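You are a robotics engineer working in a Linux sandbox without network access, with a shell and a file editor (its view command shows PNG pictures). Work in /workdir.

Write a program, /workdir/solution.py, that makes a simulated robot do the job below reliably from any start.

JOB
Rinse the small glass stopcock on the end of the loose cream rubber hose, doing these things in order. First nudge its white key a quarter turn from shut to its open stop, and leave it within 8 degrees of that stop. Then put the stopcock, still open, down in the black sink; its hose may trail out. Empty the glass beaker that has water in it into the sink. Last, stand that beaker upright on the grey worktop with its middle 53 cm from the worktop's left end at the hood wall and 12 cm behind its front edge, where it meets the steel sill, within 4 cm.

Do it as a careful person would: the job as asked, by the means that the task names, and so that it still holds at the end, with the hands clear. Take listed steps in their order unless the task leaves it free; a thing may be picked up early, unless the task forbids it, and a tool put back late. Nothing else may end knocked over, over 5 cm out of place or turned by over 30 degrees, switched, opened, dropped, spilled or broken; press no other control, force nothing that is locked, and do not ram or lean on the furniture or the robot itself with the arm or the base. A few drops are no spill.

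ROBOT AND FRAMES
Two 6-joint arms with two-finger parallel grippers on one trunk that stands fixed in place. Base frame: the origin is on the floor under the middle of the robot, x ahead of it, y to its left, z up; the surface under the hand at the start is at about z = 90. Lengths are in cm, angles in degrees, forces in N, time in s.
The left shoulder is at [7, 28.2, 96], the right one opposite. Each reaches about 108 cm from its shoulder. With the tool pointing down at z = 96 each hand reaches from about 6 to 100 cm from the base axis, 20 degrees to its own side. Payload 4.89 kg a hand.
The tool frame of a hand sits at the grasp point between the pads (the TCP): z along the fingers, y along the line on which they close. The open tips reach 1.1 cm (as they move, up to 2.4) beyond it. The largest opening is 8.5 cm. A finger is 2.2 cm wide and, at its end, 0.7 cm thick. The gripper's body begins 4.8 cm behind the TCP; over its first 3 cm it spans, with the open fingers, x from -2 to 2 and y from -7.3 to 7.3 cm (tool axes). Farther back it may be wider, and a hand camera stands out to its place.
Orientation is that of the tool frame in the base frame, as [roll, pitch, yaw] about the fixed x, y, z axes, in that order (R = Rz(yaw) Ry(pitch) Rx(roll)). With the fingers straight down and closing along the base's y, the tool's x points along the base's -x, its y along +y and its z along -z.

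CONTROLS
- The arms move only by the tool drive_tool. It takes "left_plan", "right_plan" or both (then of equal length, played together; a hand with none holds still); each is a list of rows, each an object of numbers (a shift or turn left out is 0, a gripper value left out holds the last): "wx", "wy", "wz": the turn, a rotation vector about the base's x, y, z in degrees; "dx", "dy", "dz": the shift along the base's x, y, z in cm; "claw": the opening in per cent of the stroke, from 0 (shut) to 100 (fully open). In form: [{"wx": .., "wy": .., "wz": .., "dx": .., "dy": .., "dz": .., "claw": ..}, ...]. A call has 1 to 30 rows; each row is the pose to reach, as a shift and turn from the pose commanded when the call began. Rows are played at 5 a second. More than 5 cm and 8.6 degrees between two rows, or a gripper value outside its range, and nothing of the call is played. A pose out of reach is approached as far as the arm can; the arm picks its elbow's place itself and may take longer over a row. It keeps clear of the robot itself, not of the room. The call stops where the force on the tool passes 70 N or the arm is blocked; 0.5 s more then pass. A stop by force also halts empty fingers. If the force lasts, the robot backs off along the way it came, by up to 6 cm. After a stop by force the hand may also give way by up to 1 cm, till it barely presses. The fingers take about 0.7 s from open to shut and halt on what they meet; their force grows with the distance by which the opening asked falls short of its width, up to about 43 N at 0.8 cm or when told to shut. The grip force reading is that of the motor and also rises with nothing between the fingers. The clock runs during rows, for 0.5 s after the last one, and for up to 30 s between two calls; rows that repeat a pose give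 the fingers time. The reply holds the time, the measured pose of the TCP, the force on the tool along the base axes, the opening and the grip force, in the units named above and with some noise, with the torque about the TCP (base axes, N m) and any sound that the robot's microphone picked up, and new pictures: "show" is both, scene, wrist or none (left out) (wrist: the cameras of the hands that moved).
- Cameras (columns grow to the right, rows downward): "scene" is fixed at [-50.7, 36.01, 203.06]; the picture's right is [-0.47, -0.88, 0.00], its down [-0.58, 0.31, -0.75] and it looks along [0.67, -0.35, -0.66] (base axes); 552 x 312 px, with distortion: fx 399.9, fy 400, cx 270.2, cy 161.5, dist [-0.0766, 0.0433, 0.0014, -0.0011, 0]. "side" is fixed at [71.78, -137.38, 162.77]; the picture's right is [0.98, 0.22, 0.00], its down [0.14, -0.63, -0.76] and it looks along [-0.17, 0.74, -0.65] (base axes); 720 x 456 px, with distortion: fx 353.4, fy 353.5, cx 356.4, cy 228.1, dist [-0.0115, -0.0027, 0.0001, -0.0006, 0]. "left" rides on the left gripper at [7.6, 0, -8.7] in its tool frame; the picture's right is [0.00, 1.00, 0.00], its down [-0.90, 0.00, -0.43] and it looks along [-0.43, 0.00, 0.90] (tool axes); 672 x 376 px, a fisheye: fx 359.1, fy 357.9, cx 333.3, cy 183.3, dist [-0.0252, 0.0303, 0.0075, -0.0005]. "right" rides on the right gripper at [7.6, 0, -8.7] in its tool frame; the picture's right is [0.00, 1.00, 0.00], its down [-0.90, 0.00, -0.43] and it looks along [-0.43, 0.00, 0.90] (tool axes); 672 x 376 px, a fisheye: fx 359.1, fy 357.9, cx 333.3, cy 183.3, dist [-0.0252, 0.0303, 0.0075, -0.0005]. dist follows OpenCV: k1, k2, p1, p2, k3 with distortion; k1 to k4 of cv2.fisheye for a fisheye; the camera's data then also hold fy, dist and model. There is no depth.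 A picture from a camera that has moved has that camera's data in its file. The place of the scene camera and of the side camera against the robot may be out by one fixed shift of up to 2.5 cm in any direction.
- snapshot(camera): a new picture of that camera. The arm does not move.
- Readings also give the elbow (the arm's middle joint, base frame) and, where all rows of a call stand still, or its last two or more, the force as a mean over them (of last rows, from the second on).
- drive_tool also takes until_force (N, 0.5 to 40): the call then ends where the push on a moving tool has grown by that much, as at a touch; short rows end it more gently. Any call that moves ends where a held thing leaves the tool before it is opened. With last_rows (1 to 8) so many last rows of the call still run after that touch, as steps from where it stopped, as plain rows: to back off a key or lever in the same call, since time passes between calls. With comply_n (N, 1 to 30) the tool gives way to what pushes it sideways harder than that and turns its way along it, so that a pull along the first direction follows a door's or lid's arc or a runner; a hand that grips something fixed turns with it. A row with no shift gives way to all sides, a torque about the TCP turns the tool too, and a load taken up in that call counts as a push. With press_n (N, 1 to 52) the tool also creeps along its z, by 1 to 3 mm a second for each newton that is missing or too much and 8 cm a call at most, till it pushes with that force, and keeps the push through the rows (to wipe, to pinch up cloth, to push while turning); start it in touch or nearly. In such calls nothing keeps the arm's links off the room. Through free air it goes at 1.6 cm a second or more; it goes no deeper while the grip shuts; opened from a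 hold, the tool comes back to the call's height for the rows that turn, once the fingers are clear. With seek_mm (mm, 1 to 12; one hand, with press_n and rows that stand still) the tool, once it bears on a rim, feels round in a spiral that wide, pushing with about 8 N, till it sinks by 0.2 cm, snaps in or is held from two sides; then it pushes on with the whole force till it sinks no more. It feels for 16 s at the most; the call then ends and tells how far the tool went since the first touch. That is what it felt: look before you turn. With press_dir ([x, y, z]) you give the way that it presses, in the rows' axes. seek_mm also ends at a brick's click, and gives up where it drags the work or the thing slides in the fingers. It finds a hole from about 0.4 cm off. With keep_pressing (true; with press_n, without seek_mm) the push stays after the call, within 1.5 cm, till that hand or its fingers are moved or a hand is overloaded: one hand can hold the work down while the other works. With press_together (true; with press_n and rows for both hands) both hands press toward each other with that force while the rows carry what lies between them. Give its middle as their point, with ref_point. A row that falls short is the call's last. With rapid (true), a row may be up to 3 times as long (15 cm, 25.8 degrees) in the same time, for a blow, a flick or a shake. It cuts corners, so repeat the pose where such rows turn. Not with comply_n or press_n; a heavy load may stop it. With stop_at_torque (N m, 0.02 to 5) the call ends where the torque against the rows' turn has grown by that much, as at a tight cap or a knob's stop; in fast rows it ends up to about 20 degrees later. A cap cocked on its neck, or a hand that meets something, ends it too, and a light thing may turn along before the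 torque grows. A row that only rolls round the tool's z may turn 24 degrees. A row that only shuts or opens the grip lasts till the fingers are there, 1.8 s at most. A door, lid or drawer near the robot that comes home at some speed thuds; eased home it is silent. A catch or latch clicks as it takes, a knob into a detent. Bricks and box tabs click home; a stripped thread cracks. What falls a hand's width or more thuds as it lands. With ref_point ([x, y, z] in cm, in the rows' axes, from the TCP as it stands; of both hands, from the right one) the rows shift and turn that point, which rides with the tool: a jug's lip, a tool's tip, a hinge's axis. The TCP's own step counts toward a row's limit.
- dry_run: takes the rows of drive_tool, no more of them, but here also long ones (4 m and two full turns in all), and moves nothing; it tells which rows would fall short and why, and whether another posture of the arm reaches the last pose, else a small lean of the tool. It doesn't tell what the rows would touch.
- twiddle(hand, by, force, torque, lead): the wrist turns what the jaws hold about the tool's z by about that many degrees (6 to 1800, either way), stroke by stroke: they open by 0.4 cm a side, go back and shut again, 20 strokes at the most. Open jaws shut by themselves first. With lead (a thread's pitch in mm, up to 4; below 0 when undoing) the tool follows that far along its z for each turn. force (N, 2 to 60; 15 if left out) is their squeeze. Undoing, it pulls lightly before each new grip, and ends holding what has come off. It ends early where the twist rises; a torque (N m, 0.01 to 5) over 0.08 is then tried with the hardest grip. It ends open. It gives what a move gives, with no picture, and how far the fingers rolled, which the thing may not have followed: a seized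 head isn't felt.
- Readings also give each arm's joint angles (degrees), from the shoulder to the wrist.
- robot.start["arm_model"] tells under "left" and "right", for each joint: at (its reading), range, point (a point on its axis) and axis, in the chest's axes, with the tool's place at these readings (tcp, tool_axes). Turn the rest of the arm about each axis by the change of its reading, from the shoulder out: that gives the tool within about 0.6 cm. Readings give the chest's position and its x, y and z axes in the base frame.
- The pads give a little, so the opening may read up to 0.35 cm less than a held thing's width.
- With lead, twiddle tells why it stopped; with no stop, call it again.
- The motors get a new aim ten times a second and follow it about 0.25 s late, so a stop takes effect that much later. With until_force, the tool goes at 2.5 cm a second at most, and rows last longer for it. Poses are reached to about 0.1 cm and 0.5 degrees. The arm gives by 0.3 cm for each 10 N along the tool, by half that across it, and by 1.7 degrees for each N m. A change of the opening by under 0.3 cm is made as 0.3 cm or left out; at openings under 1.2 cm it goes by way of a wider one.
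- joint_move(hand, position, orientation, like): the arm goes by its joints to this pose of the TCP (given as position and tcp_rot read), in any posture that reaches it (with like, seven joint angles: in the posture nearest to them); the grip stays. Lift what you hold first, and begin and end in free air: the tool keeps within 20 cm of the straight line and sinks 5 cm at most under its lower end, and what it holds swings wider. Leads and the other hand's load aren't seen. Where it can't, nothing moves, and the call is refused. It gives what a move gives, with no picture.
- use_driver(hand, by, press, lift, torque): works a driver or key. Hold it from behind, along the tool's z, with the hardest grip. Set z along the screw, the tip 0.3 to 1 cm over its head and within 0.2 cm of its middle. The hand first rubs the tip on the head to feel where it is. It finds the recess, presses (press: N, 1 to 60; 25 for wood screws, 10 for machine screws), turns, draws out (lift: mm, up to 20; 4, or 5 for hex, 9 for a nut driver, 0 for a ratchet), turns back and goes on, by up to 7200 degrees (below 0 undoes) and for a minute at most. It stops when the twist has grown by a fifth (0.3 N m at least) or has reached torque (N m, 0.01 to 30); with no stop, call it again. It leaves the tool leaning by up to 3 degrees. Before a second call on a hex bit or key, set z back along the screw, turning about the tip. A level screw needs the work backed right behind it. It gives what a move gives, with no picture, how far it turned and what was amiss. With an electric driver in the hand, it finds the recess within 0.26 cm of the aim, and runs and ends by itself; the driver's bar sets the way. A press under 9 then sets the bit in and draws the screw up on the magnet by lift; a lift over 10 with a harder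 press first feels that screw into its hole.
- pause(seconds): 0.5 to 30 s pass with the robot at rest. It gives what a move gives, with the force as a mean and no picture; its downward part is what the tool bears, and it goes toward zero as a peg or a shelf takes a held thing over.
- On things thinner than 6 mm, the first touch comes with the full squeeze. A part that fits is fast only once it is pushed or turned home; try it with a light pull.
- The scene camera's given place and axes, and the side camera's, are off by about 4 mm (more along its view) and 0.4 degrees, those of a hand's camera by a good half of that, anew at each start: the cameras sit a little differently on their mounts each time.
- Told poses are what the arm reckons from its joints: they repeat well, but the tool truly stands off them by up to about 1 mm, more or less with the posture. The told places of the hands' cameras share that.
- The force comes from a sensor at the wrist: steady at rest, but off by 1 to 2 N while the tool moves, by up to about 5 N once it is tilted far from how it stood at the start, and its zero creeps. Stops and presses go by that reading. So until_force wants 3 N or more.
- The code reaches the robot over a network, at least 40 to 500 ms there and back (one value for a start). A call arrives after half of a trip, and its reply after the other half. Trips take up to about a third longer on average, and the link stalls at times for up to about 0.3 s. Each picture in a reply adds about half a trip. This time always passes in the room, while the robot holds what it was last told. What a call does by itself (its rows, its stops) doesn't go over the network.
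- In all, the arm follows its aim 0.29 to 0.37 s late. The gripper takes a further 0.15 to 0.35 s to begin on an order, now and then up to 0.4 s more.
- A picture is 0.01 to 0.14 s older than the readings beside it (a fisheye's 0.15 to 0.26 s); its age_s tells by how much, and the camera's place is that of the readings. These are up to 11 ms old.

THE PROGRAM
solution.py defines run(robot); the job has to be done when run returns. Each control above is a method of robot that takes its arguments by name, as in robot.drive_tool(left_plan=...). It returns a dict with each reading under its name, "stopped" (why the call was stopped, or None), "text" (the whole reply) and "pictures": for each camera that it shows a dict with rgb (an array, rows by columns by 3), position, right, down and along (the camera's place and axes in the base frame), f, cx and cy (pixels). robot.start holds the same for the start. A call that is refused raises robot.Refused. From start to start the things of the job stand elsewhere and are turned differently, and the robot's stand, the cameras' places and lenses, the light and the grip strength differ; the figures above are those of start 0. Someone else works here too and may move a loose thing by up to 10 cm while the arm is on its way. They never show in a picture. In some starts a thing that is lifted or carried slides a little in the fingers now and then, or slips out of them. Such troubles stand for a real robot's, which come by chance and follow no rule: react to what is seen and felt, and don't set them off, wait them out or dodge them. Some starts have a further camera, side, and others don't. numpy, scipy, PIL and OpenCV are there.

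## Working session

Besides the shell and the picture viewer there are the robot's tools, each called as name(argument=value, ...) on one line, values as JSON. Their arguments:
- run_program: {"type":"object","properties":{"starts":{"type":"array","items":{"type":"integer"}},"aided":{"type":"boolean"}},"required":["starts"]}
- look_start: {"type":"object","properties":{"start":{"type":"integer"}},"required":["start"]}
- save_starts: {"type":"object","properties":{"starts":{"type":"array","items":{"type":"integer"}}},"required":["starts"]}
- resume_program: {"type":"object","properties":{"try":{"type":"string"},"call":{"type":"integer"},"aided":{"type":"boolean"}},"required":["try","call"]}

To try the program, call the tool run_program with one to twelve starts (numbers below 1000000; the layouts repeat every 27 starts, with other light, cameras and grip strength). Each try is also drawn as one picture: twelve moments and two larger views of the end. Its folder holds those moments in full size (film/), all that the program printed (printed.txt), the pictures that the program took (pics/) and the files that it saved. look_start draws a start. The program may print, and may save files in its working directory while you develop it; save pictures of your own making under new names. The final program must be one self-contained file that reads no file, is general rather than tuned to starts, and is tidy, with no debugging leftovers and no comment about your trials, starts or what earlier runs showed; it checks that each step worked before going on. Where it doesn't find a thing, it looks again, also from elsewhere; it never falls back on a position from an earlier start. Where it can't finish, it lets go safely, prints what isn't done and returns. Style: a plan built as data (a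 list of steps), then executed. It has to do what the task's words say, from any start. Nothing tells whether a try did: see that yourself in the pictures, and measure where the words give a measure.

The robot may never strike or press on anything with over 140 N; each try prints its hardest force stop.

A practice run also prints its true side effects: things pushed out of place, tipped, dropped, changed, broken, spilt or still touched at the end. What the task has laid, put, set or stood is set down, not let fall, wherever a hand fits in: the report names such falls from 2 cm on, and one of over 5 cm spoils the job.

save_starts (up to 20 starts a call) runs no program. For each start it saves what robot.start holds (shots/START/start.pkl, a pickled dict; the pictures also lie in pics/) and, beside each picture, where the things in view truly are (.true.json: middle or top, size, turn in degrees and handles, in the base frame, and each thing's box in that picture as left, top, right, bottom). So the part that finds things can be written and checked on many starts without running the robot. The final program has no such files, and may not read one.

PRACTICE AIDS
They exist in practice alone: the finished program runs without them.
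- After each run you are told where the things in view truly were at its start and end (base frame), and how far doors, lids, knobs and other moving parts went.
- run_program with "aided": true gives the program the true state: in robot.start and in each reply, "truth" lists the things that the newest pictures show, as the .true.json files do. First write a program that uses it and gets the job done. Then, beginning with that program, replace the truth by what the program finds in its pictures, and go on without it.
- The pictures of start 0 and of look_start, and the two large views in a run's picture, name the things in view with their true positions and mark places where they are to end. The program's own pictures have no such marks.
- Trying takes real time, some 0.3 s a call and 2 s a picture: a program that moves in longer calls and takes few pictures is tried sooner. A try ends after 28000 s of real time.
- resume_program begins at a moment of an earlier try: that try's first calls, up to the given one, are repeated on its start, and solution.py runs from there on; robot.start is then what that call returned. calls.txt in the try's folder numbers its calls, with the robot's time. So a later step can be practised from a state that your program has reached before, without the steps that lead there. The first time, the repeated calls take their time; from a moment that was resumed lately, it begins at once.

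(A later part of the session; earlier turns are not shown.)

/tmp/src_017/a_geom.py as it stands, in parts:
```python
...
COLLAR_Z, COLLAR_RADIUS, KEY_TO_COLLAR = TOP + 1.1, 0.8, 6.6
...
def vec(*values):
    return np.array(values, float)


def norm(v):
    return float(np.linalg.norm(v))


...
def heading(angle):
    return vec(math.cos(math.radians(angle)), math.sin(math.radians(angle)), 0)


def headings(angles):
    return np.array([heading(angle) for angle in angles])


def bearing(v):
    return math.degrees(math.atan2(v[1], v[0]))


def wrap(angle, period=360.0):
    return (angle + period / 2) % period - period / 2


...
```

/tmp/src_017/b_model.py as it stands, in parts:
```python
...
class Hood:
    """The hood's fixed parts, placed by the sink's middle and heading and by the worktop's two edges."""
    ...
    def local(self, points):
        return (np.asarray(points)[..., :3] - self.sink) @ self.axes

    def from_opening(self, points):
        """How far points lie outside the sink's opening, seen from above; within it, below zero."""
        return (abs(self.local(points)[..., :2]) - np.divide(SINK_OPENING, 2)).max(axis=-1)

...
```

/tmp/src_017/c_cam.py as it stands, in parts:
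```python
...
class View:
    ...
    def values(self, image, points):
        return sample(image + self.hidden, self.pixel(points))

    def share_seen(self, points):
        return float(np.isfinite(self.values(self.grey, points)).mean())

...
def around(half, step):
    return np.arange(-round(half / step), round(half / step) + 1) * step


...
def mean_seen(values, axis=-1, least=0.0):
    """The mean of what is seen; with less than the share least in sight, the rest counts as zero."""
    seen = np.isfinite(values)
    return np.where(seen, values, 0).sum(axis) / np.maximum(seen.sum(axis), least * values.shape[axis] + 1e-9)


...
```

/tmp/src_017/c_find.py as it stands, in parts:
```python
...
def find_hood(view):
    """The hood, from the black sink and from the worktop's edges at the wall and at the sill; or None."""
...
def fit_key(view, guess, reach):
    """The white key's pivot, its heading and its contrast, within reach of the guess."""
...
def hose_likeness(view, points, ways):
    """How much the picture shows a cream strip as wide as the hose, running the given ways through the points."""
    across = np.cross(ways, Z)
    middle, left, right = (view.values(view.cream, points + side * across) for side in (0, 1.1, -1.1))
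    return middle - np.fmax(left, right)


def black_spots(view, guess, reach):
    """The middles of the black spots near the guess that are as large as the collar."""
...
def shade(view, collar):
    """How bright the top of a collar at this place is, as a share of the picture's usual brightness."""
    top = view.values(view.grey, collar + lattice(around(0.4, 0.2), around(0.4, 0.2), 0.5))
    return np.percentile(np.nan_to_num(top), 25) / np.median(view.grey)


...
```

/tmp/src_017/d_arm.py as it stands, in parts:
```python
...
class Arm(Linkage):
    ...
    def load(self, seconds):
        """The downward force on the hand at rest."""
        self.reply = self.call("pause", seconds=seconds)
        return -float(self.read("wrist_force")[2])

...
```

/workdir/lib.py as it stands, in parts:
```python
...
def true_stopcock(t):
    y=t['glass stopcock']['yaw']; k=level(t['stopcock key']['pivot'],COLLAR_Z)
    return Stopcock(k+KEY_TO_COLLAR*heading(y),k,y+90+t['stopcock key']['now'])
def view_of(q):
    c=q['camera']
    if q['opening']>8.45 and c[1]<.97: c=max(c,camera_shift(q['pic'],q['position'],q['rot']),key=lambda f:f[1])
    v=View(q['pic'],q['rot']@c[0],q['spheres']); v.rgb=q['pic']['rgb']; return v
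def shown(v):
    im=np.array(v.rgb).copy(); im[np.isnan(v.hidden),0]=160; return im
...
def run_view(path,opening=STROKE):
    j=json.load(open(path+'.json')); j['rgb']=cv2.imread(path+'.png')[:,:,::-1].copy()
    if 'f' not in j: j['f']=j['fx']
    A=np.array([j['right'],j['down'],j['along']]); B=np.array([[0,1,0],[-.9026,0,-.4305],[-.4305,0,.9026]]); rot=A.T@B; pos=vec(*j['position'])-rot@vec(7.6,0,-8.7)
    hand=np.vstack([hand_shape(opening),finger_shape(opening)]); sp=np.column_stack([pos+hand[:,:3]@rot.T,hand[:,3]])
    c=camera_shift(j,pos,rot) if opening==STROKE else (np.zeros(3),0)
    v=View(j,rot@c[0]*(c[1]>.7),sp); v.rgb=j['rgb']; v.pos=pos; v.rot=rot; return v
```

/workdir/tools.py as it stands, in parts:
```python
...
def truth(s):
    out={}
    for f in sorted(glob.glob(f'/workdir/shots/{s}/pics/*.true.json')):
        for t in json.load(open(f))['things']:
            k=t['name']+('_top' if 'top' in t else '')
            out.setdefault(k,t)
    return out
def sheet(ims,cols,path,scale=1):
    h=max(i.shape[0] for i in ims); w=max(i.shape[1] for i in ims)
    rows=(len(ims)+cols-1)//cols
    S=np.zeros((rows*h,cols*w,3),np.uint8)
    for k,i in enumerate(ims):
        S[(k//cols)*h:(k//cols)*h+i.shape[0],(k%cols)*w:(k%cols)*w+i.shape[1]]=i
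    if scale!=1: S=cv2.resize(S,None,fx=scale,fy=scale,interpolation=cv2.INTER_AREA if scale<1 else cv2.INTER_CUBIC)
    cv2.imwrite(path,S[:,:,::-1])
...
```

run_program(starts=[283,284,287,288,316,290,291,292,293])

```text
start 283: the program ran to its end; ended at 326 s after 164 calls; force stops 0; side effects: none; picture: runs/017_start283/film.png
truly, at the start (base frame, cm): stopcock key middle [54.1, -3.9, 93.0], turned to 0.0 degrees (shut 0.0, open 90.0); glass stopcock middle [57.4, -4.5, 91.1], turned -11.0 degrees; cup sink top [73.0, 38.0, 75.7], turned -90.0 degrees; tall beaker middle [57.5, 16.5, 95.6], turned -144.0 degrees; cup sink middle [73.0, 38.0, 80.7], turned -90.0 degrees; hood worktop front top [52.5, -50.0, 90.0], turned -90.0 degrees; tube cap middle [74.7, 7.1, 100.3], turned -90.0 degrees; tube cap middle [75.7, 2.8, 100.3], turned -90.0 degrees; stirring rod middle [68.3, 5.0, 90.3], turned -94.0 degrees; sponge middle [76.0, 20.5, 91.6]
truly, at the end (base frame, cm): glass stopcock middle [70.8, 40.1, 79.8], turned -102.0 degrees; cup sink top [73.0, 38.0, 75.7], turned -90.0 degrees; tall beaker middle [51.9, -0.2, 95.6], turned -143.0 degrees; cup sink middle [73.0, 38.0, 80.7], turned -90.0 degrees; hood worktop front top [52.5, -50.0, 90.0], turned -90.0 degrees; spare hose middle [53.9, 43.3, 91.5]; tube cap middle [74.7, 7.1, 100.3], turned -90.0 degrees; tube cap middle [75.7, 2.8, 100.3], turned -90.0 degrees; hood light switch middle [30.2, 58.0, 130.1], turned to 11.0 degrees (shut -11.0, open 11.0); stirring rod middle [68.3, 5.0, 90.3], turned -94.0 degrees; hood fan switch middle [30.2, 58.0, 115.1], turned to 11.0 degrees (shut -11.0, open 11.0); assay tube middle [75.7, 2.8, 95.5], turned -90.0 degrees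; evaporating basin middle [76.0, -13.0, 91.8], turned -90.0 degrees; assay tube middle [74.7, 7.1, 95.5], turned -90.0 degrees; sponge middle [76.0, 20.5, 91.6]; small rack middle [77.0, 2.0, 92.6], turned -77.0 degrees
truly, parts that move: stopcock key turns from 0 (shut) to 90 (open) degrees: 0 at the start, 0 to 90 on the way, 90 at the end; hood fan switch turns from -11 (shut) to 11 (open) degrees: 11 at the start, 11 to 11 on the way, 11 at the end; battery balance tare key slides from 0 (shut) to 2 (open) mm: -0 at the start, -0 to -0 on the way, -0 at the end; water tap lever turns from 0 (shut) to 80 (open) degrees: 0 at the start, 0 to 0 on the way, 0 at the end; hood light switch turns from -11 (shut) to 11 (open) degrees: 11 at the start, 11 to 11 on the way, 11 at the end
Could not yet nudge the key to its open stop: it does not stand at the stop.
Could not yet nudge the key to its open stop: there is no free way for the left hand.
Done.

start 284: the program ran to its end; ended at 219 s after 102 calls; force stops 0; side effects: none; picture: runs/017_start284/film.png
truly, at the start (base frame, cm): stopcock key middle [54.0, -25.4, 93.0], turned to 0.0 degrees (shut 0.0, open 90.0); glass stopcock middle [51.7, -23.0, 91.1], turned 133.0 degrees; cup sink top [68.0, 38.0, 75.7], turned -90.0 degrees; tall beaker middle [48.1, 14.7, 95.6], turned -174.0 degrees; cup sink middle [68.0, 38.0, 80.7], turned -90.0 degrees; hood worktop front top [47.5, -50.0, 90.0], turned -90.0 degrees; tube cap middle [70.7, 2.8, 100.3], turned -90.0 degrees; evaporating basin middle [71.0, -13.0, 91.8], turned -90.0 degrees; tube cap middle [69.7, 7.1, 100.3], turned -90.0 degrees; assay tube middle [70.7, 2.8, 95.5], turned -90.0 degrees; stirring rod middle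 [63.3, 5.0, 90.3], turned -94.0 degrees; assay tube middle [69.7, 7.1, 95.5], turned -90.0 degrees; small rack middle [72.0, 2.0, 92.6], turned -77.0 degrees; medium beaker middle [68.0, -37.0, 94.8], turned -62.0 degrees; sponge middle [71.0, 20.5, 91.6]; spare hose middle [30.9, -16.6, 87.6]
truly, at the end (base frame, cm): glass stopcock middle [74.3, 35.9, 76.7], turned 150.0 degrees; cup sink top [68.0, 38.0, 75.7], turned -90.0 degrees; tall beaker middle [47.2, -0.6, 95.6], turned -175.0 degrees; cup sink middle [68.0, 38.0, 80.7], turned -90.0 degrees; hood worktop front top [47.5, -50.0, 90.0], turned -90.0 degrees; tube cap middle [70.7, 2.8, 100.3], turned -90.0 degrees; tube cap middle [69.7, 7.1, 100.3], turned -90.0 degrees; hood light switch middle [25.2, 58.0, 130.1], turned to 11.0 degrees (shut -11.0, open 11.0); stirring rod middle [63.3, 5.0, 90.3], turned -94.0 degrees; hood fan switch middle [25.2, 58.0, 115.1], turned to 11.0 degrees (shut -11.0, open 11.0); assay tube middle [70.7, 2.8, 95.5], turned -90.0 degrees; evaporating basin middle [71.0, -13.0, 91.8], turned -90.0 degrees; assay tube middle [69.7, 7.1, 95.5], turned -90.0 degrees; spare hose middle [56.4, 38.7, 86.9]; sponge middle [71.0, 20.5, 91.6]; small rack middle [72.0, 2.0, 92.6], turned -77.0 degrees
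truly, parts that move: stopcock key turns from 0 (shut) to 90 (open) degrees: 0 at the start, 0 to 90 on the way, 90 at the end; hood light switch turns from -11 (shut) to 11 (open) degrees: 11 at the start, 11 to 11 on the way, 11 at the end; hood fan switch turns from -11 (shut) to 11 (open) degrees: 11 at the start, 11 to 11 on the way, 11 at the end; battery balance tare key slides from 0 (shut) to 2 (open) mm: -0 at the start, -0 to -0 on the way, -0 at the end; mixer cup slides from 0 (shut) to 4 (open) mm: -0 at the start, -0 to -0 on the way, -0 at the end; water tap lever turns from 0 (shut) to 80 (open) degrees: 0 at the start, 0 to 0 on the way, 0 at the end
Done.

start 287: the program ran to its end; ended at 225 s after 107 calls; force stops 0; side effects: none; picture: runs/017_start287/film.png
truly, at the start (base frame, cm): stopcock key middle [41.7, 2.4, 93.0], turned to 0.0 degrees (shut 0.0, open 90.0); glass stopcock middle [38.3, 2.7, 91.1], turned 175.0 degrees; cup sink top [63.0, 38.0, 75.7], turned -90.0 degrees; tall beaker middle [50.3, 16.6, 95.6], turned 21.0 degrees; cup sink middle [63.0, 38.0, 80.7], turned -90.0 degrees; hood worktop front top [42.5, -50.0, 90.0], turned -90.0 degrees; hood light switch middle [20.2, 58.0, 130.1], turned to 11.0 degrees (shut -11.0, open 11.0); tube cap middle [65.7, 2.8, 100.3], turned -90.0 degrees; tube cap middle [64.7, 7.1, 100.3], turned -90.0 degrees; stirring rod middle [58.3, 5.0, 90.3], turned -94.0 degrees; assay tube middle [65.7, 2.8, 95.5], turned -90.0 degrees; assay tube middle [64.7, 7.1, 95.5], turned -90.0 degrees; sponge middle [66.0, 20.5, 91.6]; spare hose middle [13.1, 8.6, 88.9]; small rack middle [67.0, 2.0, 92.6], turned -77.0 degrees; evaporating basin middle [66.0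, -13.0, 91.8], turned -90.0 degrees
truly, at the end (base frame, cm): stopcock key middle [69.7, 37.6, 78.7], turned to 90.0 degrees (shut 0.0, open 90.0); glass stopcock middle [66.0, 38.6, 78.8], turned 164.0 degrees; cup sink top [63.0, 38.0, 75.7], turned -90.0 degrees; tall beaker middle [42.5, 0.0, 95.6], turned 32.0 degrees; cup sink middle [63.0, 38.0, 80.7], turned -90.0 degrees; hood worktop front top [42.5, -50.0, 90.0], turned -90.0 degrees; tube cap middle [65.7, 2.8, 100.3], turned -90.0 degrees; tube cap middle [64.7, 7.1, 100.3], turned -90.0 degrees; stirring rod middle [58.3, 5.0, 90.3], turned -94.0 degrees; hood light switch middle [20.2, 58.0, 130.1], turned to 11.0 degrees (shut -11.0, open 11.0); evaporating basin middle [66.0, -13.0, 91.8], turned -90.0 degrees; assay tube middle [65.7, 2.8, 95.5], turned -90.0 degrees; spare hose middle [45.6, 46.9, 91.1]; assay tube middle [64.7, 7.1, 95.5], turned -90.0 degrees; sponge middle [66.0, 20.5, 91.6]; small rack middle [67.0, 2.0, 92.6], turned -77.0 degrees
truly, parts that move: stopcock key turns from 0 (shut) to 90 (open) degrees: 0 at the start, 0 to 90 on the way, 90 at the end; hood light switch turns from -11 (shut) to 11 (open) degrees: 11 at the start, 11 to 11 on the way, 11 at the end; battery balance tare key slides from 0 (shut) to 2 (open) mm: -0 at the start, -0 to -0 on the way, -0 at the end; mixer cup slides from 0 (shut) to 4 (open) mm: -0 at the start, -0 to -0 on the way, -0 at the end; water tap lever turns from 0 (shut) to 80 (open) degrees: 0 at the start, 0 to 0 on the way, 0 at the end
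Done.

start 288: the program ran to its end; ended at 219 s after 101 calls; force stops 0; side effects: none; picture: runs/017_start288/film.png
truly, at the start (base frame, cm): stopcock key middle [50.4, 4.0, 93.0], turned to 0.0 degrees (shut 0.0, open 90.0); glass stopcock middle [53.7, 3.1, 91.1], turned -15.0 degrees; cup sink top [68.0, 38.0, 75.7], turned -90.0 degrees; tall beaker middle [56.9, 15.7, 95.6], turned 1.0 degrees; cup sink middle [68.0, 38.0, 80.7], turned -90.0 degrees; hood worktop front top [47.5, -50.0, 90.0], turned -90.0 degrees; tube cap middle [70.7, 2.8, 100.3], turned -90.0 degrees; tube cap middle [69.7, 7.1, 100.3], turned -90.0 degrees; stirring rod middle [63.3, 5.0, 90.3], turned -94.0 degrees; sponge middle [71.0, 20.5, 91.6]; spare hose middle [63.0, -17.7, 91.4]; assay tube middle [70.7, 2.8, 95.5], turned -90.0 degrees; assay tube middle [69.7, 7.1, 95.5], turned -90.0 degrees; evaporating basin middle [71.0, -13.0, 91.8], turned -90.0 degrees
truly, at the end (base frame, cm): stopcock key middle [70.1, 44.5, 78.8], turned to 90.0 degrees (shut 0.0, open 90.0); glass stopcock middle [67.6, 41.5, 78.8], turned -112.0 degrees; cup sink top [68.0, 38.0, 75.7], turned -90.0 degrees; tall beaker middle [46.9, 0.0, 95.6], turned 0.0 degrees; cup sink middle [68.0, 38.0, 80.7], turned -90.0 degrees; hood worktop front top [47.5, -50.0, 90.0], turned -90.0 degrees; spare hose middle [49.5, 40.4, 91.0]; tube cap middle [70.7, 2.8, 100.3], turned -90.0 degrees; tube cap middle [69.7, 7.1, 100.3], turned -90.0 degrees; hood light switch middle [25.2, 58.0, 130.1], turned to 11.0 degrees (shut -11.0, open 11.0); hood fan switch middle [25.2, 58.0, 115.1], turned to 11.0 degrees (shut -11.0, open 11.0); stirring rod middle [63.3, 5.0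, 90.3], turned -94.0 degrees; assay tube middle [70.7, 2.8, 95.5], turned -90.0 degrees; evaporating basin middle [71.0, -13.0, 91.8], turned -90.0 degrees; assay tube middle [69.7, 7.1, 95.5], turned -90.0 degrees; sponge middle [71.0, 20.5, 91.6]
truly, parts that move: stopcock key turns from 0 (shut) to 90 (open) degrees: 0 at the start, 0 to 90 on the way, 90 at the end; hood fan switch turns from -11 (shut) to 11 (open) degrees: 11 at the start, 11 to 11 on the way, 11 at the end; battery balance tare key slides from 0 (shut) to 2 (open) mm: -0 at the start, -0 to -0 on the way, -0 at the end; water tap lever turns from 0 (shut) to 80 (open) degrees: 0 at the start, 0 to 0 on the way, 0 at the end; hood light switch turns from -11 (shut) to 11 (open) degrees: 11 at the start, 11 to 11 on the way, 11 at the end
Done.

start 316: the program ran to its end; ended at 233 s after 105 calls; force stops 0; side effects: none; picture: runs/017_start316/film.png
truly, at the start (base frame, cm): stopcock key middle [59.5, -8.6, 93.0], turned to 0.0 degrees (shut 0.0, open 90.0); glass stopcock middle [59.1, -5.2, 91.1], turned 96.0 degrees; cup sink top [73.0, 33.0, 75.7], turned -90.0 degrees; tall beaker middle [53.3, 7.6, 95.6], turned -23.0 degrees; cup sink middle [73.0, 33.0, 80.7], turned -90.0 degrees; hood worktop front top [52.5, -55.0, 90.0], turned -90.0 degrees; spare hose middle [46.6, -0.2, 94.1]; tube cap middle [75.7, -2.2, 100.3], turned -90.0 degrees; tube cap middle [74.7, 2.1, 100.3], turned -90.0 degrees; assay tube middle [75.7, -2.2, 95.5], turned -90.0 degrees; stirring rod middle [68.3, 0.0, 90.3], turned -94.0 degrees; evaporating basin middle [76.0, -18.0, 91.8], turned -90.0 degrees; assay tube middle [74.7, 2.1, 95.5], turned -90.0 degrees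; small rack middle [77.0, -3.0, 92.6], turned -77.0 degrees; medium beaker middle [73.0, -42.0, 94.8], turned -62.0 degrees; weighing boat middle [87.0, -23.5, 90.5], turned -105.0 degrees
truly, at the end (base frame, cm): glass stopcock middle [73.7, 34.5, 77.1], turned 162.0 degrees; cup sink top [73.0, 33.0, 75.7], turned -90.0 degrees; tall beaker middle [51.8, -5.2, 95.6], turned -24.0 degrees; cup sink middle [73.0, 33.0, 80.7], turned -90.0 degrees; hood worktop front top [52.5, -55.0, 90.0], turned -90.0 degrees; tube cap middle [75.7, -2.2, 100.3], turned -90.0 degrees; tube cap middle [74.7, 2.1, 100.3], turned -90.0 degrees; hood light switch middle [30.2, 53.0, 130.1], turned to 11.0 degrees (shut -11.0, open 11.0); hood fan switch middle [30.2, 53.0, 115.1], turned to 11.0 degrees (shut -11.0, open 11.0); stirring rod middle [68.3, 0.0, 90.3], turned -94.0 degrees; spare hose middle [60.8, 28.4, 85.8]; assay tube middle [75.7, -2.2, 95.5], turned -90.0 degrees; evaporating basin middle [76.0, -18.0, 91.8], turned -90.0 degrees; assay tube middle [74.7, 2.1, 95.5], turned -90.0 degrees; sponge middle [76.0, 15.5, 91.6]; small rack middle [77.0, -3.0, 92.6], turned -77.0 degrees
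truly, parts that move: stopcock key turns from 0 (shut) to 90 (open) degrees: 0 at the start, 0 to 90 on the way, 90 at the end; hood fan switch turns from -11 (shut) to 11 (open) degrees: 11 at the start, 11 to 11 on the way, 11 at the end; battery balance tare key slides from 0 (shut) to 2 (open) mm: -0 at the start, -0 to -0 on the way, -0 at the end; water tap lever turns from 0 (shut) to 80 (open) degrees: 0 at the start, 0 to 0 on the way, 0 at the end; hood light switch turns from -11 (shut) to 11 (open) degrees: 11 at the start, 11 to 11 on the way, 11 at the end
Done.

start 290: the program ran to its end; ended at 204 s after 102 calls; force stops 0; side effects: none; picture: runs/017_start290/film.png
truly, at the start (base frame, cm): stopcock key middle [49.9, -15.8, 93.0], turned to 0.0 degrees (shut 0.0, open 90.0); glass stopcock middle [48.1, -12.9, 91.1], turned 121.0 degrees; cup sink top [68.0, 38.0, 75.7], turned -90.0 degrees; tall beaker middle [50.0, 13.0, 95.6], turned -90.0 degrees; cup sink middle [68.0, 38.0, 80.7], turned -90.0 degrees; hood worktop front top [47.5, -50.0, 90.0], turned -90.0 degrees; tube cap middle [70.7, 2.8, 100.3], turned -90.0 degrees; evaporating basin middle [71.0, -13.0, 91.8], turned -90.0 degrees; tube cap middle [69.7, 7.1, 100.3], turned -90.0 degrees; hood fan switch middle [25.2, 58.0, 115.1], turned to 11.0 degrees (shut -11.0, open 11.0); assay tube middle [70.7, 2.8, 95.5], turned -90.0 degrees; medium beaker middle [68.0, -37.0, 94.8], turned -62.0 degrees; sponge middle [71.0, 20.5, 91.6]; assay tube middle [69.7, 7.1, 95.5], turned -90.0 degrees; stirring rod middle [63.3, 5.0, 90.3], turned -94.0 degrees; hood light switch middle [25.2, 58.0, 130.1], turned to 11.0 degrees (shut -11.0, open 11.0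)
truly, at the end (base frame, cm): glass stopcock middle [74.3, 36.1, 76.7], turned 150.0 degrees; cup sink top [68.0, 38.0, 75.7], turned -90.0 degrees; tall beaker middle [47.5, -0.2, 95.6], turned -88.0 degrees; cup sink middle [68.0, 38.0, 80.7], turned -90.0 degrees; hood worktop front top [47.5, -50.0, 90.0], turned -90.0 degrees; tube cap middle [70.7, 2.8, 100.3], turned -90.0 degrees; tube cap middle [69.7, 7.1, 100.3], turned -90.0 degrees; hood light switch middle [25.2, 58.0, 130.1], turned to 11.0 degrees (shut -11.0, open 11.0); stirring rod middle [63.3, 5.0, 90.3], turned -94.0 degrees; hood fan switch middle [25.2, 58.0, 115.1], turned to 11.0 degrees (shut -11.0, open 11.0); assay tube middle [70.7, 2.8, 95.5], turned -90.0 degrees; evaporating basin middle [71.0, -13.0, 91.8], turned -90.0 degrees; assay tube middle [69.7, 7.1, 95.5], turned -90.0 degrees; spare hose middle [56.5, 39.2, 86.8]; sponge middle [71.0, 20.5, 91.6]; small rack middle [72.0, 2.0, 92.6], turned -77.0 degrees
truly, parts that move: stopcock key turns from 0 (shut) to 90 (open) degrees: 0 at the start, 0 to 90 on the way, 90 at the end; hood fan switch turns from -11 (shut) to 11 (open) degrees: 11 at the start, 11 to 11 on the way, 11 at the end; hood light switch turns from -11 (shut) to 11 (open) degrees: 11 at the start, 11 to 11 on the way, 11 at the end; battery balance tare key slides from 0 (shut) to 2 (open) mm: -0 at the start, -0 to -0 on the way, -0 at the end; water tap lever turns from 0 (shut) to 80 (open) degrees: 0 at the start, 0 to 0 on the way, 0 at the end
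Done.

start 291: the program ran to its end; ended at 228 s after 107 calls; force stops 0; side effects: none; picture: runs/017_start291/film.png
truly, at the start (base frame, cm): stopcock key middle [49.0, -13.6, 93.0], turned to 0.0 degrees (shut 0.0, open 90.0); glass stopcock middle [45.9, -12.1, 91.1], turned 155.0 degrees; cup sink top [73.0, 38.0, 75.7], turned -90.0 degrees; tall beaker middle [56.4, 16.4, 95.6], turned 142.0 degrees; cup sink middle [73.0, 38.0, 80.7], turned -90.0 degrees; hood worktop front top [52.5, -50.0, 90.0], turned -90.0 degrees; tube cap middle [75.7, 2.8, 100.3], turned -90.0 degrees; tube cap middle [74.7, 7.1, 100.3], turned -90.0 degrees; stirring rod middle [68.3, 5.0, 90.3], turned -94.0 degrees; spare hose middle [24.3, 2.0, 88.9]; assay tube middle [75.7, 2.8, 95.5], turned -90.0 degrees; assay tube middle [74.7, 7.1, 95.5], turned -90.0 degrees; evaporating basin middle [76.0, -13.0, 91.8], turned -90.0 degrees; small rack middle [77.0, 2.0, 92.6], turned -77.0 degrees; sponge middle [76.0, 20.5, 91.6]; medium beaker middle [73.0, -37.0, 94.8], turned -62.0 degrees
truly, at the end (base frame, cm): stopcock key middle [80.5, 36.9, 78.7], turned to 90.0 degrees (shut 0.0, open 90.0); glass stopcock middle [76.8, 38.1, 78.7], turned 162.0 degrees; cup sink top [73.0, 38.0, 75.7], turned -90.0 degrees; tall beaker middle [52.4, 0.0, 95.6], turned 149.0 degrees; cup sink middle [73.0, 38.0, 80.7], turned -90.0 degrees; hood worktop front top [52.5, -50.0, 90.0], turned -90.0 degrees; tube cap middle [74.7, 7.1, 100.3], turned -90.0 degrees; tube cap middle [75.7, 2.8, 100.3], turned -90.0 degrees; stirring rod middle [68.3, 5.0, 90.3], turned -94.0 degrees; hood light switch middle [30.2, 58.0, 130.1], turned to 11.0 degrees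 (shut -11.0, open 11.0); hood fan switch middle [30.2, 58.0, 115.1], turned to 11.0 degrees (shut -11.0, open 11.0); assay tube middle [75.7, 2.8, 95.5], turned -90.0 degrees; spare hose middle [56.4, 47.3, 90.7]; assay tube middle [74.7, 7.1, 95.5], turned -90.0 degrees; evaporating basin middle [76.0, -13.0, 91.8], turned -90.0 degrees; sponge middle [76.0, 20.5, 91.6]
truly, parts that move: stopcock key turns from 0 (shut) to 90 (open) degrees: 0 at the start, 0 to 90 on the way, 90 at the end; hood fan switch turns from -11 (shut) to 11 (open) degrees: 11 at the start, 11 to 11 on the way, 11 at the end; battery balance tare key slides from 0 (shut) to 2 (open) mm: -0 at the start, -0 to -0 on the way, -0 at the end; mixer cup slides from 0 (shut) to 4 (open) mm: -0 at the start, -0 to -0 on the way, -0 at the end; water tap lever turns from 0 (shut) to 80 (open) degrees: 0 at the start, 0 to 0 on the way, 0 at the end; hood light switch turns from -11 (shut) to 11 (open) degrees: 11 at the start, 11 to 11 on the way, 11 at the end
Done.

start 292: the program ran to its end; ended at 232 s after 157 calls; force stops 0; side effects: none; picture: runs/017_start292/film.png
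truly, at the start (base frame, cm): stopcock key middle [47.2, -22.5, 93.0], turned to 0.0 degrees (shut 0.0, open 90.0); glass stopcock middle [43.8, -22.7, 91.1], turned -177.0 degrees; cup sink top [73.0, 33.0, 75.7], turned -90.0 degrees; tall beaker middle [54.9, 10.1, 95.6], turned -32.0 degrees; cup sink middle [73.0, 33.0, 80.7], turned -90.0 degrees; hood worktop front top [52.5, -55.0, 90.0], turned -90.0 degrees; evaporating basin middle [76.0, -18.0, 91.8], turned -90.0 degrees; tube cap middle [75.7, -2.2, 100.3], turned -90.0 degrees; medium beaker middle [73.0, -42.0, 94.8], turned -62.0 degrees; tube cap middle [74.7, 2.1, 100.3], turned -90.0 degrees; assay tube middle [75.7, -2.2, 95.5], turned -90.0 degrees; stirring rod middle [68.3, 0.0, 90.3], turned -94.0 degrees; hood light switch middle [30.2, 53.0, 130.1], turned to 11.0 degrees (shut -11.0, open 11.0); assay tube middle [74.7, 2.1, 95.5], turned -90.0 degrees; small rack middle [77.0, -3.0, 92.6], turned -77.0 degrees; spare hose middle [18.1, -21.3, 88.0]
truly, at the end (base frame, cm): stopcock key middle [47.2, -22.5, 93.0], turned to 0.0 degrees (shut 0.0, open 90.0); glass stopcock middle [43.8, -22.7, 91.1], turned -176.0 degrees; cup sink top [73.0, 33.0, 75.7], turned -90.0 degrees; tall beaker middle [54.9, 10.1, 95.6], turned -32.0 degrees; cup sink middle [73.0, 33.0, 80.7], turned -90.0 degrees; hood worktop front top [52.5, -55.0, 90.0], turned -90.0 degrees; tube cap middle [75.7, -2.2, 100.3], turned -90.0 degrees; tube cap middle [74.7, 2.1, 100.3], turned -90.0 degrees; assay tube middle [75.7, -2.2, 95.5], turned -90.0 degrees; hood light switch middle [30.2, 53.0, 130.1], turned to 11.0 degrees (shut -11.0, open 11.0); hood fan switch middle [30.2, 53.0, 115.1], turned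 to 11.0 degrees (shut -11.0, open 11.0); evaporating basin middle [76.0, -18.0, 91.8], turned -90.0 degrees; assay tube middle [74.7, 2.1, 95.5], turned -90.0 degrees; stirring rod middle [68.3, 0.0, 90.3], turned -94.0 degrees; small rack middle [77.0, -3.0, 92.6], turned -77.0 degrees; medium beaker middle [73.0, -42.0, 94.8], turned -62.0 degrees
truly, parts that move: stopcock key turns from 0 (shut) to 90 (open) degrees: 0 at the start, 0 to 0 on the way, 0 at the end; hood light switch turns from -11 (shut) to 11 (open) degrees: 11 at the start, 11 to 11 on the way, 11 at the end; hood fan switch turns from -11 (shut) to 11 (open) degrees: 11 at the start, 11 to 11 on the way, 11 at the end; battery balance tare key slides from 0 (shut) to 2 (open) mm: -0 at the start, -0 to -0 on the way, -0 at the end
Could not yet find the stopcock: it is not in sight.
Could not yet find the stopcock: it is not in sight.
Could not yet find the stopcock: it is not in sight.
Could not yet find the stopcock: it is not in sight.
Could not yet find the stopcock: it is not in sight.
Could not yet find the stopcock: it is not in sight.
Could not yet find the stopcock: it is not in sight.
Not done: find the stopcock; find the beaker; nudge the key to its open stop; put the stopcock down in the sink; empty the beaker into the sink; stand the beaker at its place.

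start 293: the program ran to its end; ended at 220 s after 104 calls; force stops 0; side effects: none; picture: runs/017_start293/film.png
truly, at the start (base frame, cm): stopcock key middle [45.8, 0.9, 93.0], turned to 0.0 degrees (shut 0.0, open 90.0); glass stopcock middle [43.1, -1.1, 91.1], turned -144.0 degrees; cup sink top [68.0, 43.0, 75.7], turned -90.0 degrees; tall beaker middle [50.5, 20.5, 95.6], turned 8.0 degrees; cup sink middle [68.0, 43.0, 80.7], turned -90.0 degrees; hood worktop front top [47.5, -45.0, 90.0], turned -90.0 degrees; tube cap middle [70.7, 7.8, 100.3], turned -90.0 degrees; tube cap middle [69.7, 12.1, 100.3], turned -90.0 degrees; assay tube middle [70.7, 7.8, 95.5], turned -90.0 degrees; stirring rod middle [63.3, 10.0, 90.3], turned -94.0 degrees; assay tube middle [69.7, 12.1, 95.5], turned -90.0 degrees; evaporating basin middle [71.0, -8.0, 91.8], turned -90.0 degrees; sponge middle [71.0, 25.5, 91.6]; small rack middle [72.0, 7.0, 92.6], turned -77.0 degrees; spare hose middle [20.6, -13.5, 89.0]; water tap lever middle [87.0, 40.6, 96.4], turned to 0.0 degrees (shut 0.0, open 80.0)
truly, at the end (base frame, cm): glass stopcock middle [73.9, 44.7, 78.5], turned 172.0 degrees; cup sink top [68.0, 43.0, 75.7], turned -90.0 degrees; tall beaker middle [47.3, 5.0, 95.6], turned 8.0 degrees; cup sink middle [68.0, 43.0, 80.7], turned -90.0 degrees; hood worktop front top [47.5, -45.0, 90.0], turned -90.0 degrees; tube cap middle [70.7, 7.8, 100.3], turned -90.0 degrees; tube cap middle [69.7, 12.1, 100.3], turned -90.0 degrees; hood light switch middle [25.2, 63.0, 130.1], turned to 11.0 degrees (shut -11.0, open 11.0); hood fan switch middle [25.2, 63.0, 115.1], turned to 11.0 degrees (shut -11.0, open 11.0); stirring rod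 middle [63.3, 10.0, 90.3], turned -94.0 degrees; assay tube middle [70.7, 7.8, 95.5], turned -90.0 degrees; evaporating basin middle [71.0, -8.0, 91.8], turned -90.0 degrees; spare hose middle [52.5, 51.9, 90.2]; assay tube middle [69.7, 12.1, 95.5], turned -90.0 degrees; sponge middle [71.0, 25.5, 91.6]; small rack middle [72.0, 7.0, 92.6], turned -77.0 degrees
truly, parts that move: stopcock key turns from 0 (shut) to 90 (open) degrees: 0 at the start, 0 to 90 on the way, 90 at the end; water tap lever turns from 0 (shut) to 80 (open) degrees: 0 at the start, 0 to 0 on the way, 0 at the end; hood fan switch turns from -11 (shut) to 11 (open) degrees: 11 at the start, 11 to 11 on the way, 11 at the end; battery balance tare key slides from 0 (shut) to 2 (open) mm: -0 at the start, -0 to -0 on the way, -0 at the end; hood light switch turns from -11 (shut) to 11 (open) degrees: 11 at the start, 11 to 11 on the way, 11 at the end
Done.
```

```bash
cd /workdir
ls runs/017_start292/pics/*.png | xargs -n1 basename | head -14 | tr '\n' ' ' | sed 's/.png//g'; echo; ls runs/017_start283/pics/*.png | xargs -n1 basename | tr '\n' ' ' | sed 's/.png//g'; python - <<'E'
from lib import *
fs=sorted(glob.glob('runs/017_start292/pics/0*.png'))[4:]
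v=run_view(fs[0][:-4]); h=find_hood(v); print(h.sink,h.yaw,h.to_edge,h.to_wall)
ways=headings(np.arange(0,360,6)); ims=[]
for f in fs[1:8]:
    v=run_view(f[:-4]); ims.append(shown(v))
    for c in black_spots(v,v.pos,40):
        if norm(c-vec(40.6,-22.9,91.1))<3:
            hose = mean_seen(hose_likeness(v, c - np.linspace(1.5, 2.5, 5)[:, None, None] * ways, ways), axis=0, least=0.5)
            k=fit_key(v,c+KEY_TO_COLLAR*ways[np.argmax(hose)],2.5)
            print(f[-13:],c.round(1),round(hose.max(),3),np.argmax(hose)*6,k[0].round(1),k[1],round(k[2],3),round(norm(k[0]-c),2),round(shade(v,c),2))
sheet(ims[:4],2,'v/a.png')
E
```

```text
000_left 000_right 000_scene 000_side 003_left 007_right 010_right 014_right 019_left 023_left 027_left 030_right 034_right 038_right 
000_left 000_right 000_scene 000_side 003_left 007_right 010_left 016_left 020_left 026_right 037_right 049_right 060_right 068_left 073_right 077_right 087_left 094_right 097_right 103_left 114_left 121_right 127_left 131_left 155_left 159_left 163_right 166_right 169_right 195_right 197_left [72.70542719 32.72302476  0.        ] -0.7433126875278384 32.499999999999936 14.69999999999999
007_right.png [ 40.5 -22.8  91.1] 0.018 12 [ 47.  -22.5  91.1] 93.0 0.109 6.46 0.35
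014_right.png [ 40.5 -22.7  91.1] 0.027 12 [ 47.  -22.5  91.1] 93.0 0.122 6.46 0.39
/019_left.png [ 40.3 -22.2  91.1] 0.027 24 [ 46.8 -22.2  91.1] 87.0 0.087 6.53 0.33xargs: basename: terminated by signal 13
```

View /workdir/v/a.png

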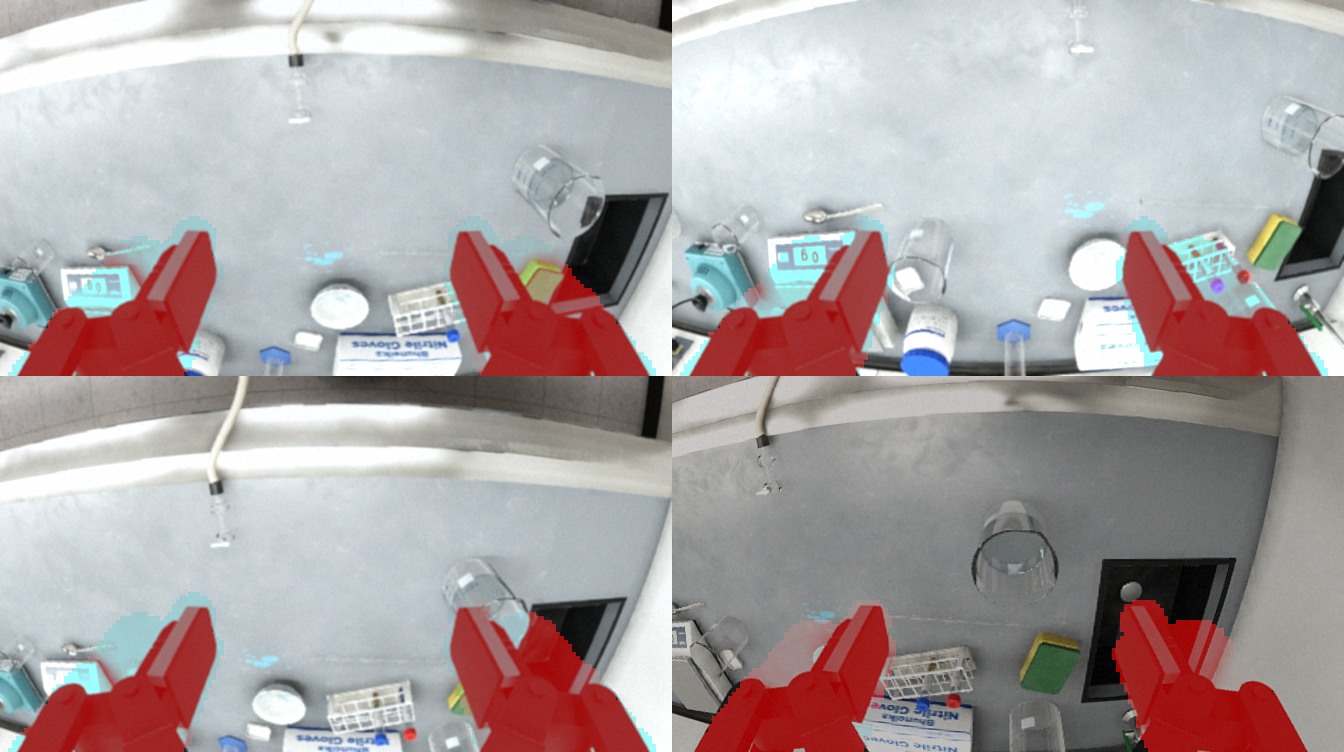

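```bash
cd /workdir && cat > feat.py <<'E'
from lib import *
import multiprocessing as mp, os
ways=headings(np.arange(0,360,6))
def ridge(v,img,points,ways):
    across=np.cross(ways,Z); m,l,r=(v.values(img,points+s*across) for s in(0,1.1,-1.1)); return m-np.fmax(l,r)
def follow(v,img,c,yaw,n):
    p=c+1.5*heading(yaw); out=[]
    for _ in range(n):
        yaws=yaw+around(36,4); w=headings(yaws); f=mean_seen(ridge(v,img,p+np.linspace(.7,3,6)[:,None,None]*w,w),axis=0,least=.7)
        if v.share_seen(p[None]+3*heading(yaw))<1: break
        yaw=yaws[np.argmax(f)]; p=p+heading(yaw); out.append(f.max())
    return np.median(out) if out else np.nan
def cands(v,h,guess,reach,T,tag):
    rows=[]
    for c in black_spots(v,guess,reach):
        true=T is not None and norm(c-T.collar)<1.5
        if not true and(not -h.to_edge-4<h.local(c)[0]<2 or h.from_opening(c)<2): continue
        P=c-np.linspace(1.5,2.5,5)[:,None,None]*ways
        cr,wa=(mean_seen(ridge(v,img,P,ways),axis=0,least=.5) for img in(v.cream,v.warmth))
        a=ways[np.argmax(cr)]; k=fit_key(v,c+KEY_TO_COLLAR*a,2.5)
        err=[abs(wrap(6*np.argmax(x)-T.yaw)) if true else -1 for x in(cr,wa,cr+wa)]
        rows.append((tag,true,cr.max(),wa.max(),follow(v,v.cream,c,bearing(-a),10),follow(v,v.warmth,c,bearing(-a),10),k[2],norm(k[0]-c)-6.6,shade(v,c),norm(v.eye-c),*err))
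    return rows
def job(a):
    if a[0]=='snap':
        f=a[1]; q=pickle.load(open(f,'rb')); k=q['known']
        if 'stopcock key' not in k or not q['hood']: return []
        T=true_stopcock(k) if 'check_sink' not in f else None
        if T and k['glass stopcock']['tilt']>20: return []
        if 'close' in f and norm(q['position']-T.key)>25: return []
        return cands(view_of(q),Hood(*q['hood']),q['position'],14 if 'close' in f else 40,T,f[5:])
    f,s=a[1:]; t=truth(s%27); T=true_stopcock(t); v=run_view(f[:-4])
    return cands(v,Hood(vec(*t['cup sink_top']['top']),0,33,15),v.pos,14 if v.pos[2]<110 else 40,T,f[5:])
jobs=[]
for run in sorted(glob.glob('runs/0[0-9][0-9]_start*')):
    n=int(run[5:8]); s=int(run.split('start')[1])
    if 9<=n<15: jobs+=[('snap',f) for f in sorted(glob.glob(run+'/snap_*.pkl')) if 'seek_' in f or 'check_sink' in f or 'close_look' in f]
    elif n>=15: jobs+=[('pic',f,s) for f in sorted(glob.glob(run+'/pics/*.png'))[5:(19 if s==292 else 8)]]
with mp.Pool(os.cpu_count()) as P: rows=sum(P.map(job,jobs),[])
pickle.dump(rows,open('/tmp/feat.pkl','wb')); print(len(jobs),len(rows))
E
cp feat.py /tmp/feat_run.py; PYTHONPATH=/workdir OMP_NUM_THREADS=1 python /tmp/feat_run.py; python - <<'E'
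import pickle,numpy as np
rows=pickle.load(open('/tmp/feat.pkl','rb')); tags=np.array([r[0] for r in rows]); r=np.array([x[1:] for x in rows],float)
t=r[:,0]==1; np.set_printoptions(suppress=True,linewidth=150); print('cream warmth fcream fwarm contrast misfit shade dist err3')
for nm,m in (('true',t),('false',~t),('false keyed',~t&(r[:,5]>.06)&(abs(r[:,6])<.8))): print(nm,m.sum()); print(np.nanpercentile(r[m,1:],[0,1,5,50,95,99,100],axis=0).round(3))
for a,b in zip(tags,r):
    if '292' in a and b[0]: print(a[-13:],b[1:].round(3))
E
```

```text
Traceback (most recent call last):
  File "/tmp/feat_run.py", line 1, in <module>
    from lib import *
  File "/workdir/lib.py", line 2, in <module>
    exec(compile(''.join(open(f).read() for f in sorted(_g.glob('/workdir/src/[a-f]_*.py'))),'all','exec'))
    ~~~~^^^^^^^^^^^^^^^^^^^^^^^^^^^^^^^^^^^^^^^^^^^^^^^^^^^^^^^^^^^^^^^^^^^^^^^^^^^^^^^^^^^^^^^^^^^^^^^^^^^
  File "all", line 9, in <module>
    c,a.agree=camera_shift(st["pictures"][a.name],a.position,a.rot); a.shift=c
    ^^
ModuleNotFoundError: No module named 'cv2'
Traceback (most recent call last):
  File "<stdin>", line 2, in <module>
FileNotFoundError: [Errno 2] No such file or directory: '/tmp/feat.pkl'
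```

```bash
cd /workdir && OMP_NUM_THREADS=1 python - < feat.py; python - <<'E'
import pickle,numpy as np
rows=pickle.load(open('/tmp/feat.pkl','rb')); tags=np.array([r[0] for r in rows]); r=np.array([x[1:] for x in rows],float)
t=r[:,0]==1; np.set_printoptions(suppress=True,linewidth=150); print('cream warmth fcream fwarm contrast misfit shade dist err3')
for nm,m in (('true',t),('false',~t),('false keyed',~t&(r[:,5]>.06)&(abs(r[:,6])<.8))): print(nm,m.sum()); print(np.nanpercentile(r[m,1:],[0,1,5,50,95,99,100],axis=0).round(3))
for a,b in zip(tags,r):
    if '292' in a and b[0]: print(a[-13:],b[1:].round(3))
E
```

```text
510 611
cream warmth fcream fwarm contrast misfit shade dist err3
true 343
[[ 0.018  0.013  0.015  0.003  0.009 -2.365  0.144 24.032  0.     0.     0.   ]
 [ 0.027  0.02   0.016  0.006  0.042 -1.713  0.15  24.057  0.     0.     0.   ]
 [ 0.053  0.032  0.036  0.02   0.109 -0.339  0.17  24.495  0.1    0.     0.1  ]
 [ 0.127  0.071  0.104  0.056  0.226 -0.102  0.222 40.841  5.     5.     5.   ]
 [ 0.184  0.104  0.163  0.091  0.355  0.036  0.352 54.066 14.    13.9   13.   ]
 [ 0.203  0.109  0.173  0.102  0.4    0.28   0.389 58.53  21.    19.58  16.74 ]
 [ 0.204  0.11   0.184  0.107  0.417  1.239  0.412 60.077 26.    25.    20.   ]]
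false 268
[[-0.001  0.003 -0.005 -0.005  0.    -2.768  0.149 27.937 -1.    -1.    -1.   ]
 [-0.     0.004 -0.001 -0.002  0.001 -2.737  0.161 28.421 -1.    -1.    -1.   ]
 [ 0.003  0.006  0.001  0.     0.01  -2.673  0.242 31.888 -1.    -1.    -1.   ]
 [ 0.022  0.014  0.01   0.006  0.066 -0.761  0.38  54.047 -1.    -1.    -1.   ]
 [ 0.072  0.045  0.143  0.066  0.287  1.69   0.525 63.197 -1.    -1.    -1.   ]
 [ 0.12   0.065  0.199  0.09   0.412  2.471  0.564 64.474 -1.    -1.    -1.   ]
 [ 0.158  0.094  0.209  0.101  0.6    2.55   0.608 65.684 -1.    -1.    -1.   ]]
false keyed 69
[[-0.     0.005  0.001 -0.001  0.062 -0.751  0.302 28.507 -1.    -1.    -1.   ]
 [-0.     0.006  0.001 -0.001  0.063 -0.703  0.303 30.911 -1.    -1.    -1.   ]
 [ 0.003  0.008  0.002  0.001  0.065 -0.513  0.318 33.292 -1.    -1.    -1.   ]
 [ 0.018  0.015  0.009  0.005  0.085  0.499  0.408 53.654 -1.    -1.    -1.   ]
 [ 0.087  0.051  0.123  0.063  0.305  0.752  0.478 63.015 -1.    -1.    -1.   ]
 [ 0.125  0.074  0.142  0.067  0.408  0.762  0.537 64.921 -1.    -1.    -1.   ]
 [ 0.158  0.094  0.155  0.069  0.41   0.772  0.552 65.684 -1.    -1.    -1.   ]]
007_right.png [ 0.018  0.033  0.026  0.03   0.109 -0.139  0.353 40.974  9.     3.     3.   ]
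014_right.png [ 0.027  0.028  0.049  0.019  0.122 -0.14   0.387 44.073  9.     3.     3.   ]
/019_left.png [ 0.027  0.046  0.029  0.046  0.087 -0.068  0.329 51.342 21.     3.     9.   ]
034_right.png [ 0.018  0.032  0.026  0.027  0.099 -0.139  0.378 40.878  9.     3.     3.   ]
042_right.png [ 0.022  0.03   0.04   0.02   0.097 -0.105  0.401 44.07   3.     3.     3.   ]
/047_left.png [ 0.027  0.049  0.028  0.046  0.091 -0.068  0.341 51.323 21.     3.     9.   ]
```

```bash
cd /workdir && python - <<'E'
import pickle,numpy as np
from scipy import optimize
rows=pickle.load(open('/tmp/feat.pkl','rb')); tags=np.array([r[0] for r in rows]); r=np.array([x[1:] for x in rows],float)
m=(r[:,5]>.05)&(abs(r[:,6])<.9); r=r[m]; tags=tags[m]; t=r[:,0]==1; np.set_printoptions(suppress=True,linewidth=150)
F=np.column_stack([np.minimum(r[:,1]+r[:,2],.2)*10,np.minimum(r[:,5],.2)*10,abs(r[:,6]+.1),r[:,7]*10,np.maximum(r[:,8]-45,0)/10,np.ones(len(r))])
y=np.where(t,1,-1); w=optimize.minimize(lambda w:np.log1p(np.exp(-y*(F@w))).sum()+.1*w[:-1]@w[:-1],np.zeros(6)).x; print(w.round(2))
def show(s):
    print('true low',[(a[4:12]+a[-20:-4][:8],round(x,3)) for x,a in sorted(zip(s[t],tags[t]))[:12]])
    print('false high',[(a[4:26],round(x,3)) for x,a in sorted(zip(s[~t],tags[~t]))[::-1][:12]])
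    c=np.array(['check_sink' in a for a in tags]); print('check_sink',np.sort(s[c])[::-1][:4].round(3)); c=~t&(r[:,8]<35); print('near',np.sort(s[c])[::-1][:5].round(3))
show(F@w)
s=np.minimum(r[:,1]+r[:,2],.2)+np.minimum(r[:,5],.2)-.3*abs(r[:,6]+.1)-.5*r[:,7]-.01*np.maximum(r[:,8]-45,0)
show(s); print(np.percentile(s[t],[1,5,10,50]))
E
```

```text
[ 2.71  0.37 -6.09 -2.14 -1.42  7.29]
true low [('start225p_03_see', np.float64(-1.913)), ('start29191/pics/', np.float64(-0.196)), ('start181p_03_see', np.float64(0.059)), ('start242p_03_see', np.float64(0.196)), ('start208p_03_see', np.float64(0.201)), ('start2922/pics/0', np.float64(0.404)), ('start2922/pics/0', np.float64(0.646)), ('start2922/pics/0', np.float64(0.698)), ('start27979/pics/', np.float64(0.704)), ('start36/p_03_see', np.float64(0.809)), ('start100p_03_see', np.float64(0.928)), ('start184ap_09_cl', np.float64(1.204))]
false high [('start270/pics/010_left', np.float64(2.143)), ('start225/snap_22_close', np.float64(1.573)), ('start116/snap_04_close', np.float64(0.662)), ('start180/snap_03_seek_', np.float64(0.379)), ('start81/snap_03_seek_b', np.float64(0.355)), ('start305/pics/015_righ', np.float64(-0.065)), ('start286/pics/007_righ', np.float64(-0.443)), ('start236/snap_03_seek_', np.float64(-0.5)), ('start274/pics/007_righ', np.float64(-0.952)), ('start99/snap_03_seek_b', np.float64(-1.156)), ('start278/pics/016_left', np.float64(-1.264)), ('start288/pics/011_left', np.float64(-1.273))]
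check_sink [-6.577]
near [ 1.573  0.662 -0.065 -1.264 -2.706]
true low [('start225p_03_see', np.float64(-0.217)), ('start29191/pics/', np.float64(-0.193)), ('start242p_03_see', np.float64(-0.132)), ('start27979/pics/', np.float64(-0.094)), ('start29292/pics/', np.float64(-0.077)), ('start29292/pics/', np.float64(-0.076)), ('start107p_03_see', np.float64(-0.065)), ('start36/p_03_see', np.float64(-0.065)), ('start208p_03_see', np.float64(-0.054)), ('start2922/pics/0', np.float64(-0.054)), ('start2922/pics/0', np.float64(-0.053)), ('start236p_03_see', np.float64(-0.052))]
false high [('start225/snap_22_close', np.float64(0.034)), ('start270/pics/010_left', np.float64(-0.009)), ('start116/snap_04_close', np.float64(-0.07)), ('start286/pics/007_righ', np.float64(-0.07)), ('start274/pics/007_righ', np.float64(-0.074)), ('start185/snap_03_seek_', np.float64(-0.09)), ('start112/snap_02_seek_', np.float64(-0.104)), ('start305/pics/015_righ', np.float64(-0.11)), ('start180/snap_03_seek_', np.float64(-0.111)), ('start278/pics/016_left', np.float64(-0.113)), ('start96/snap_03_seek_b', np.float64(-0.137)), ('start99/snap_09_close_', np.float64(-0.139))]
check_sink [-0.352]
near [ 0.034 -0.07  -0.11  -0.113 -0.139]
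[-0.0879815  -0.01302484  0.04774938  0.22549648]
```

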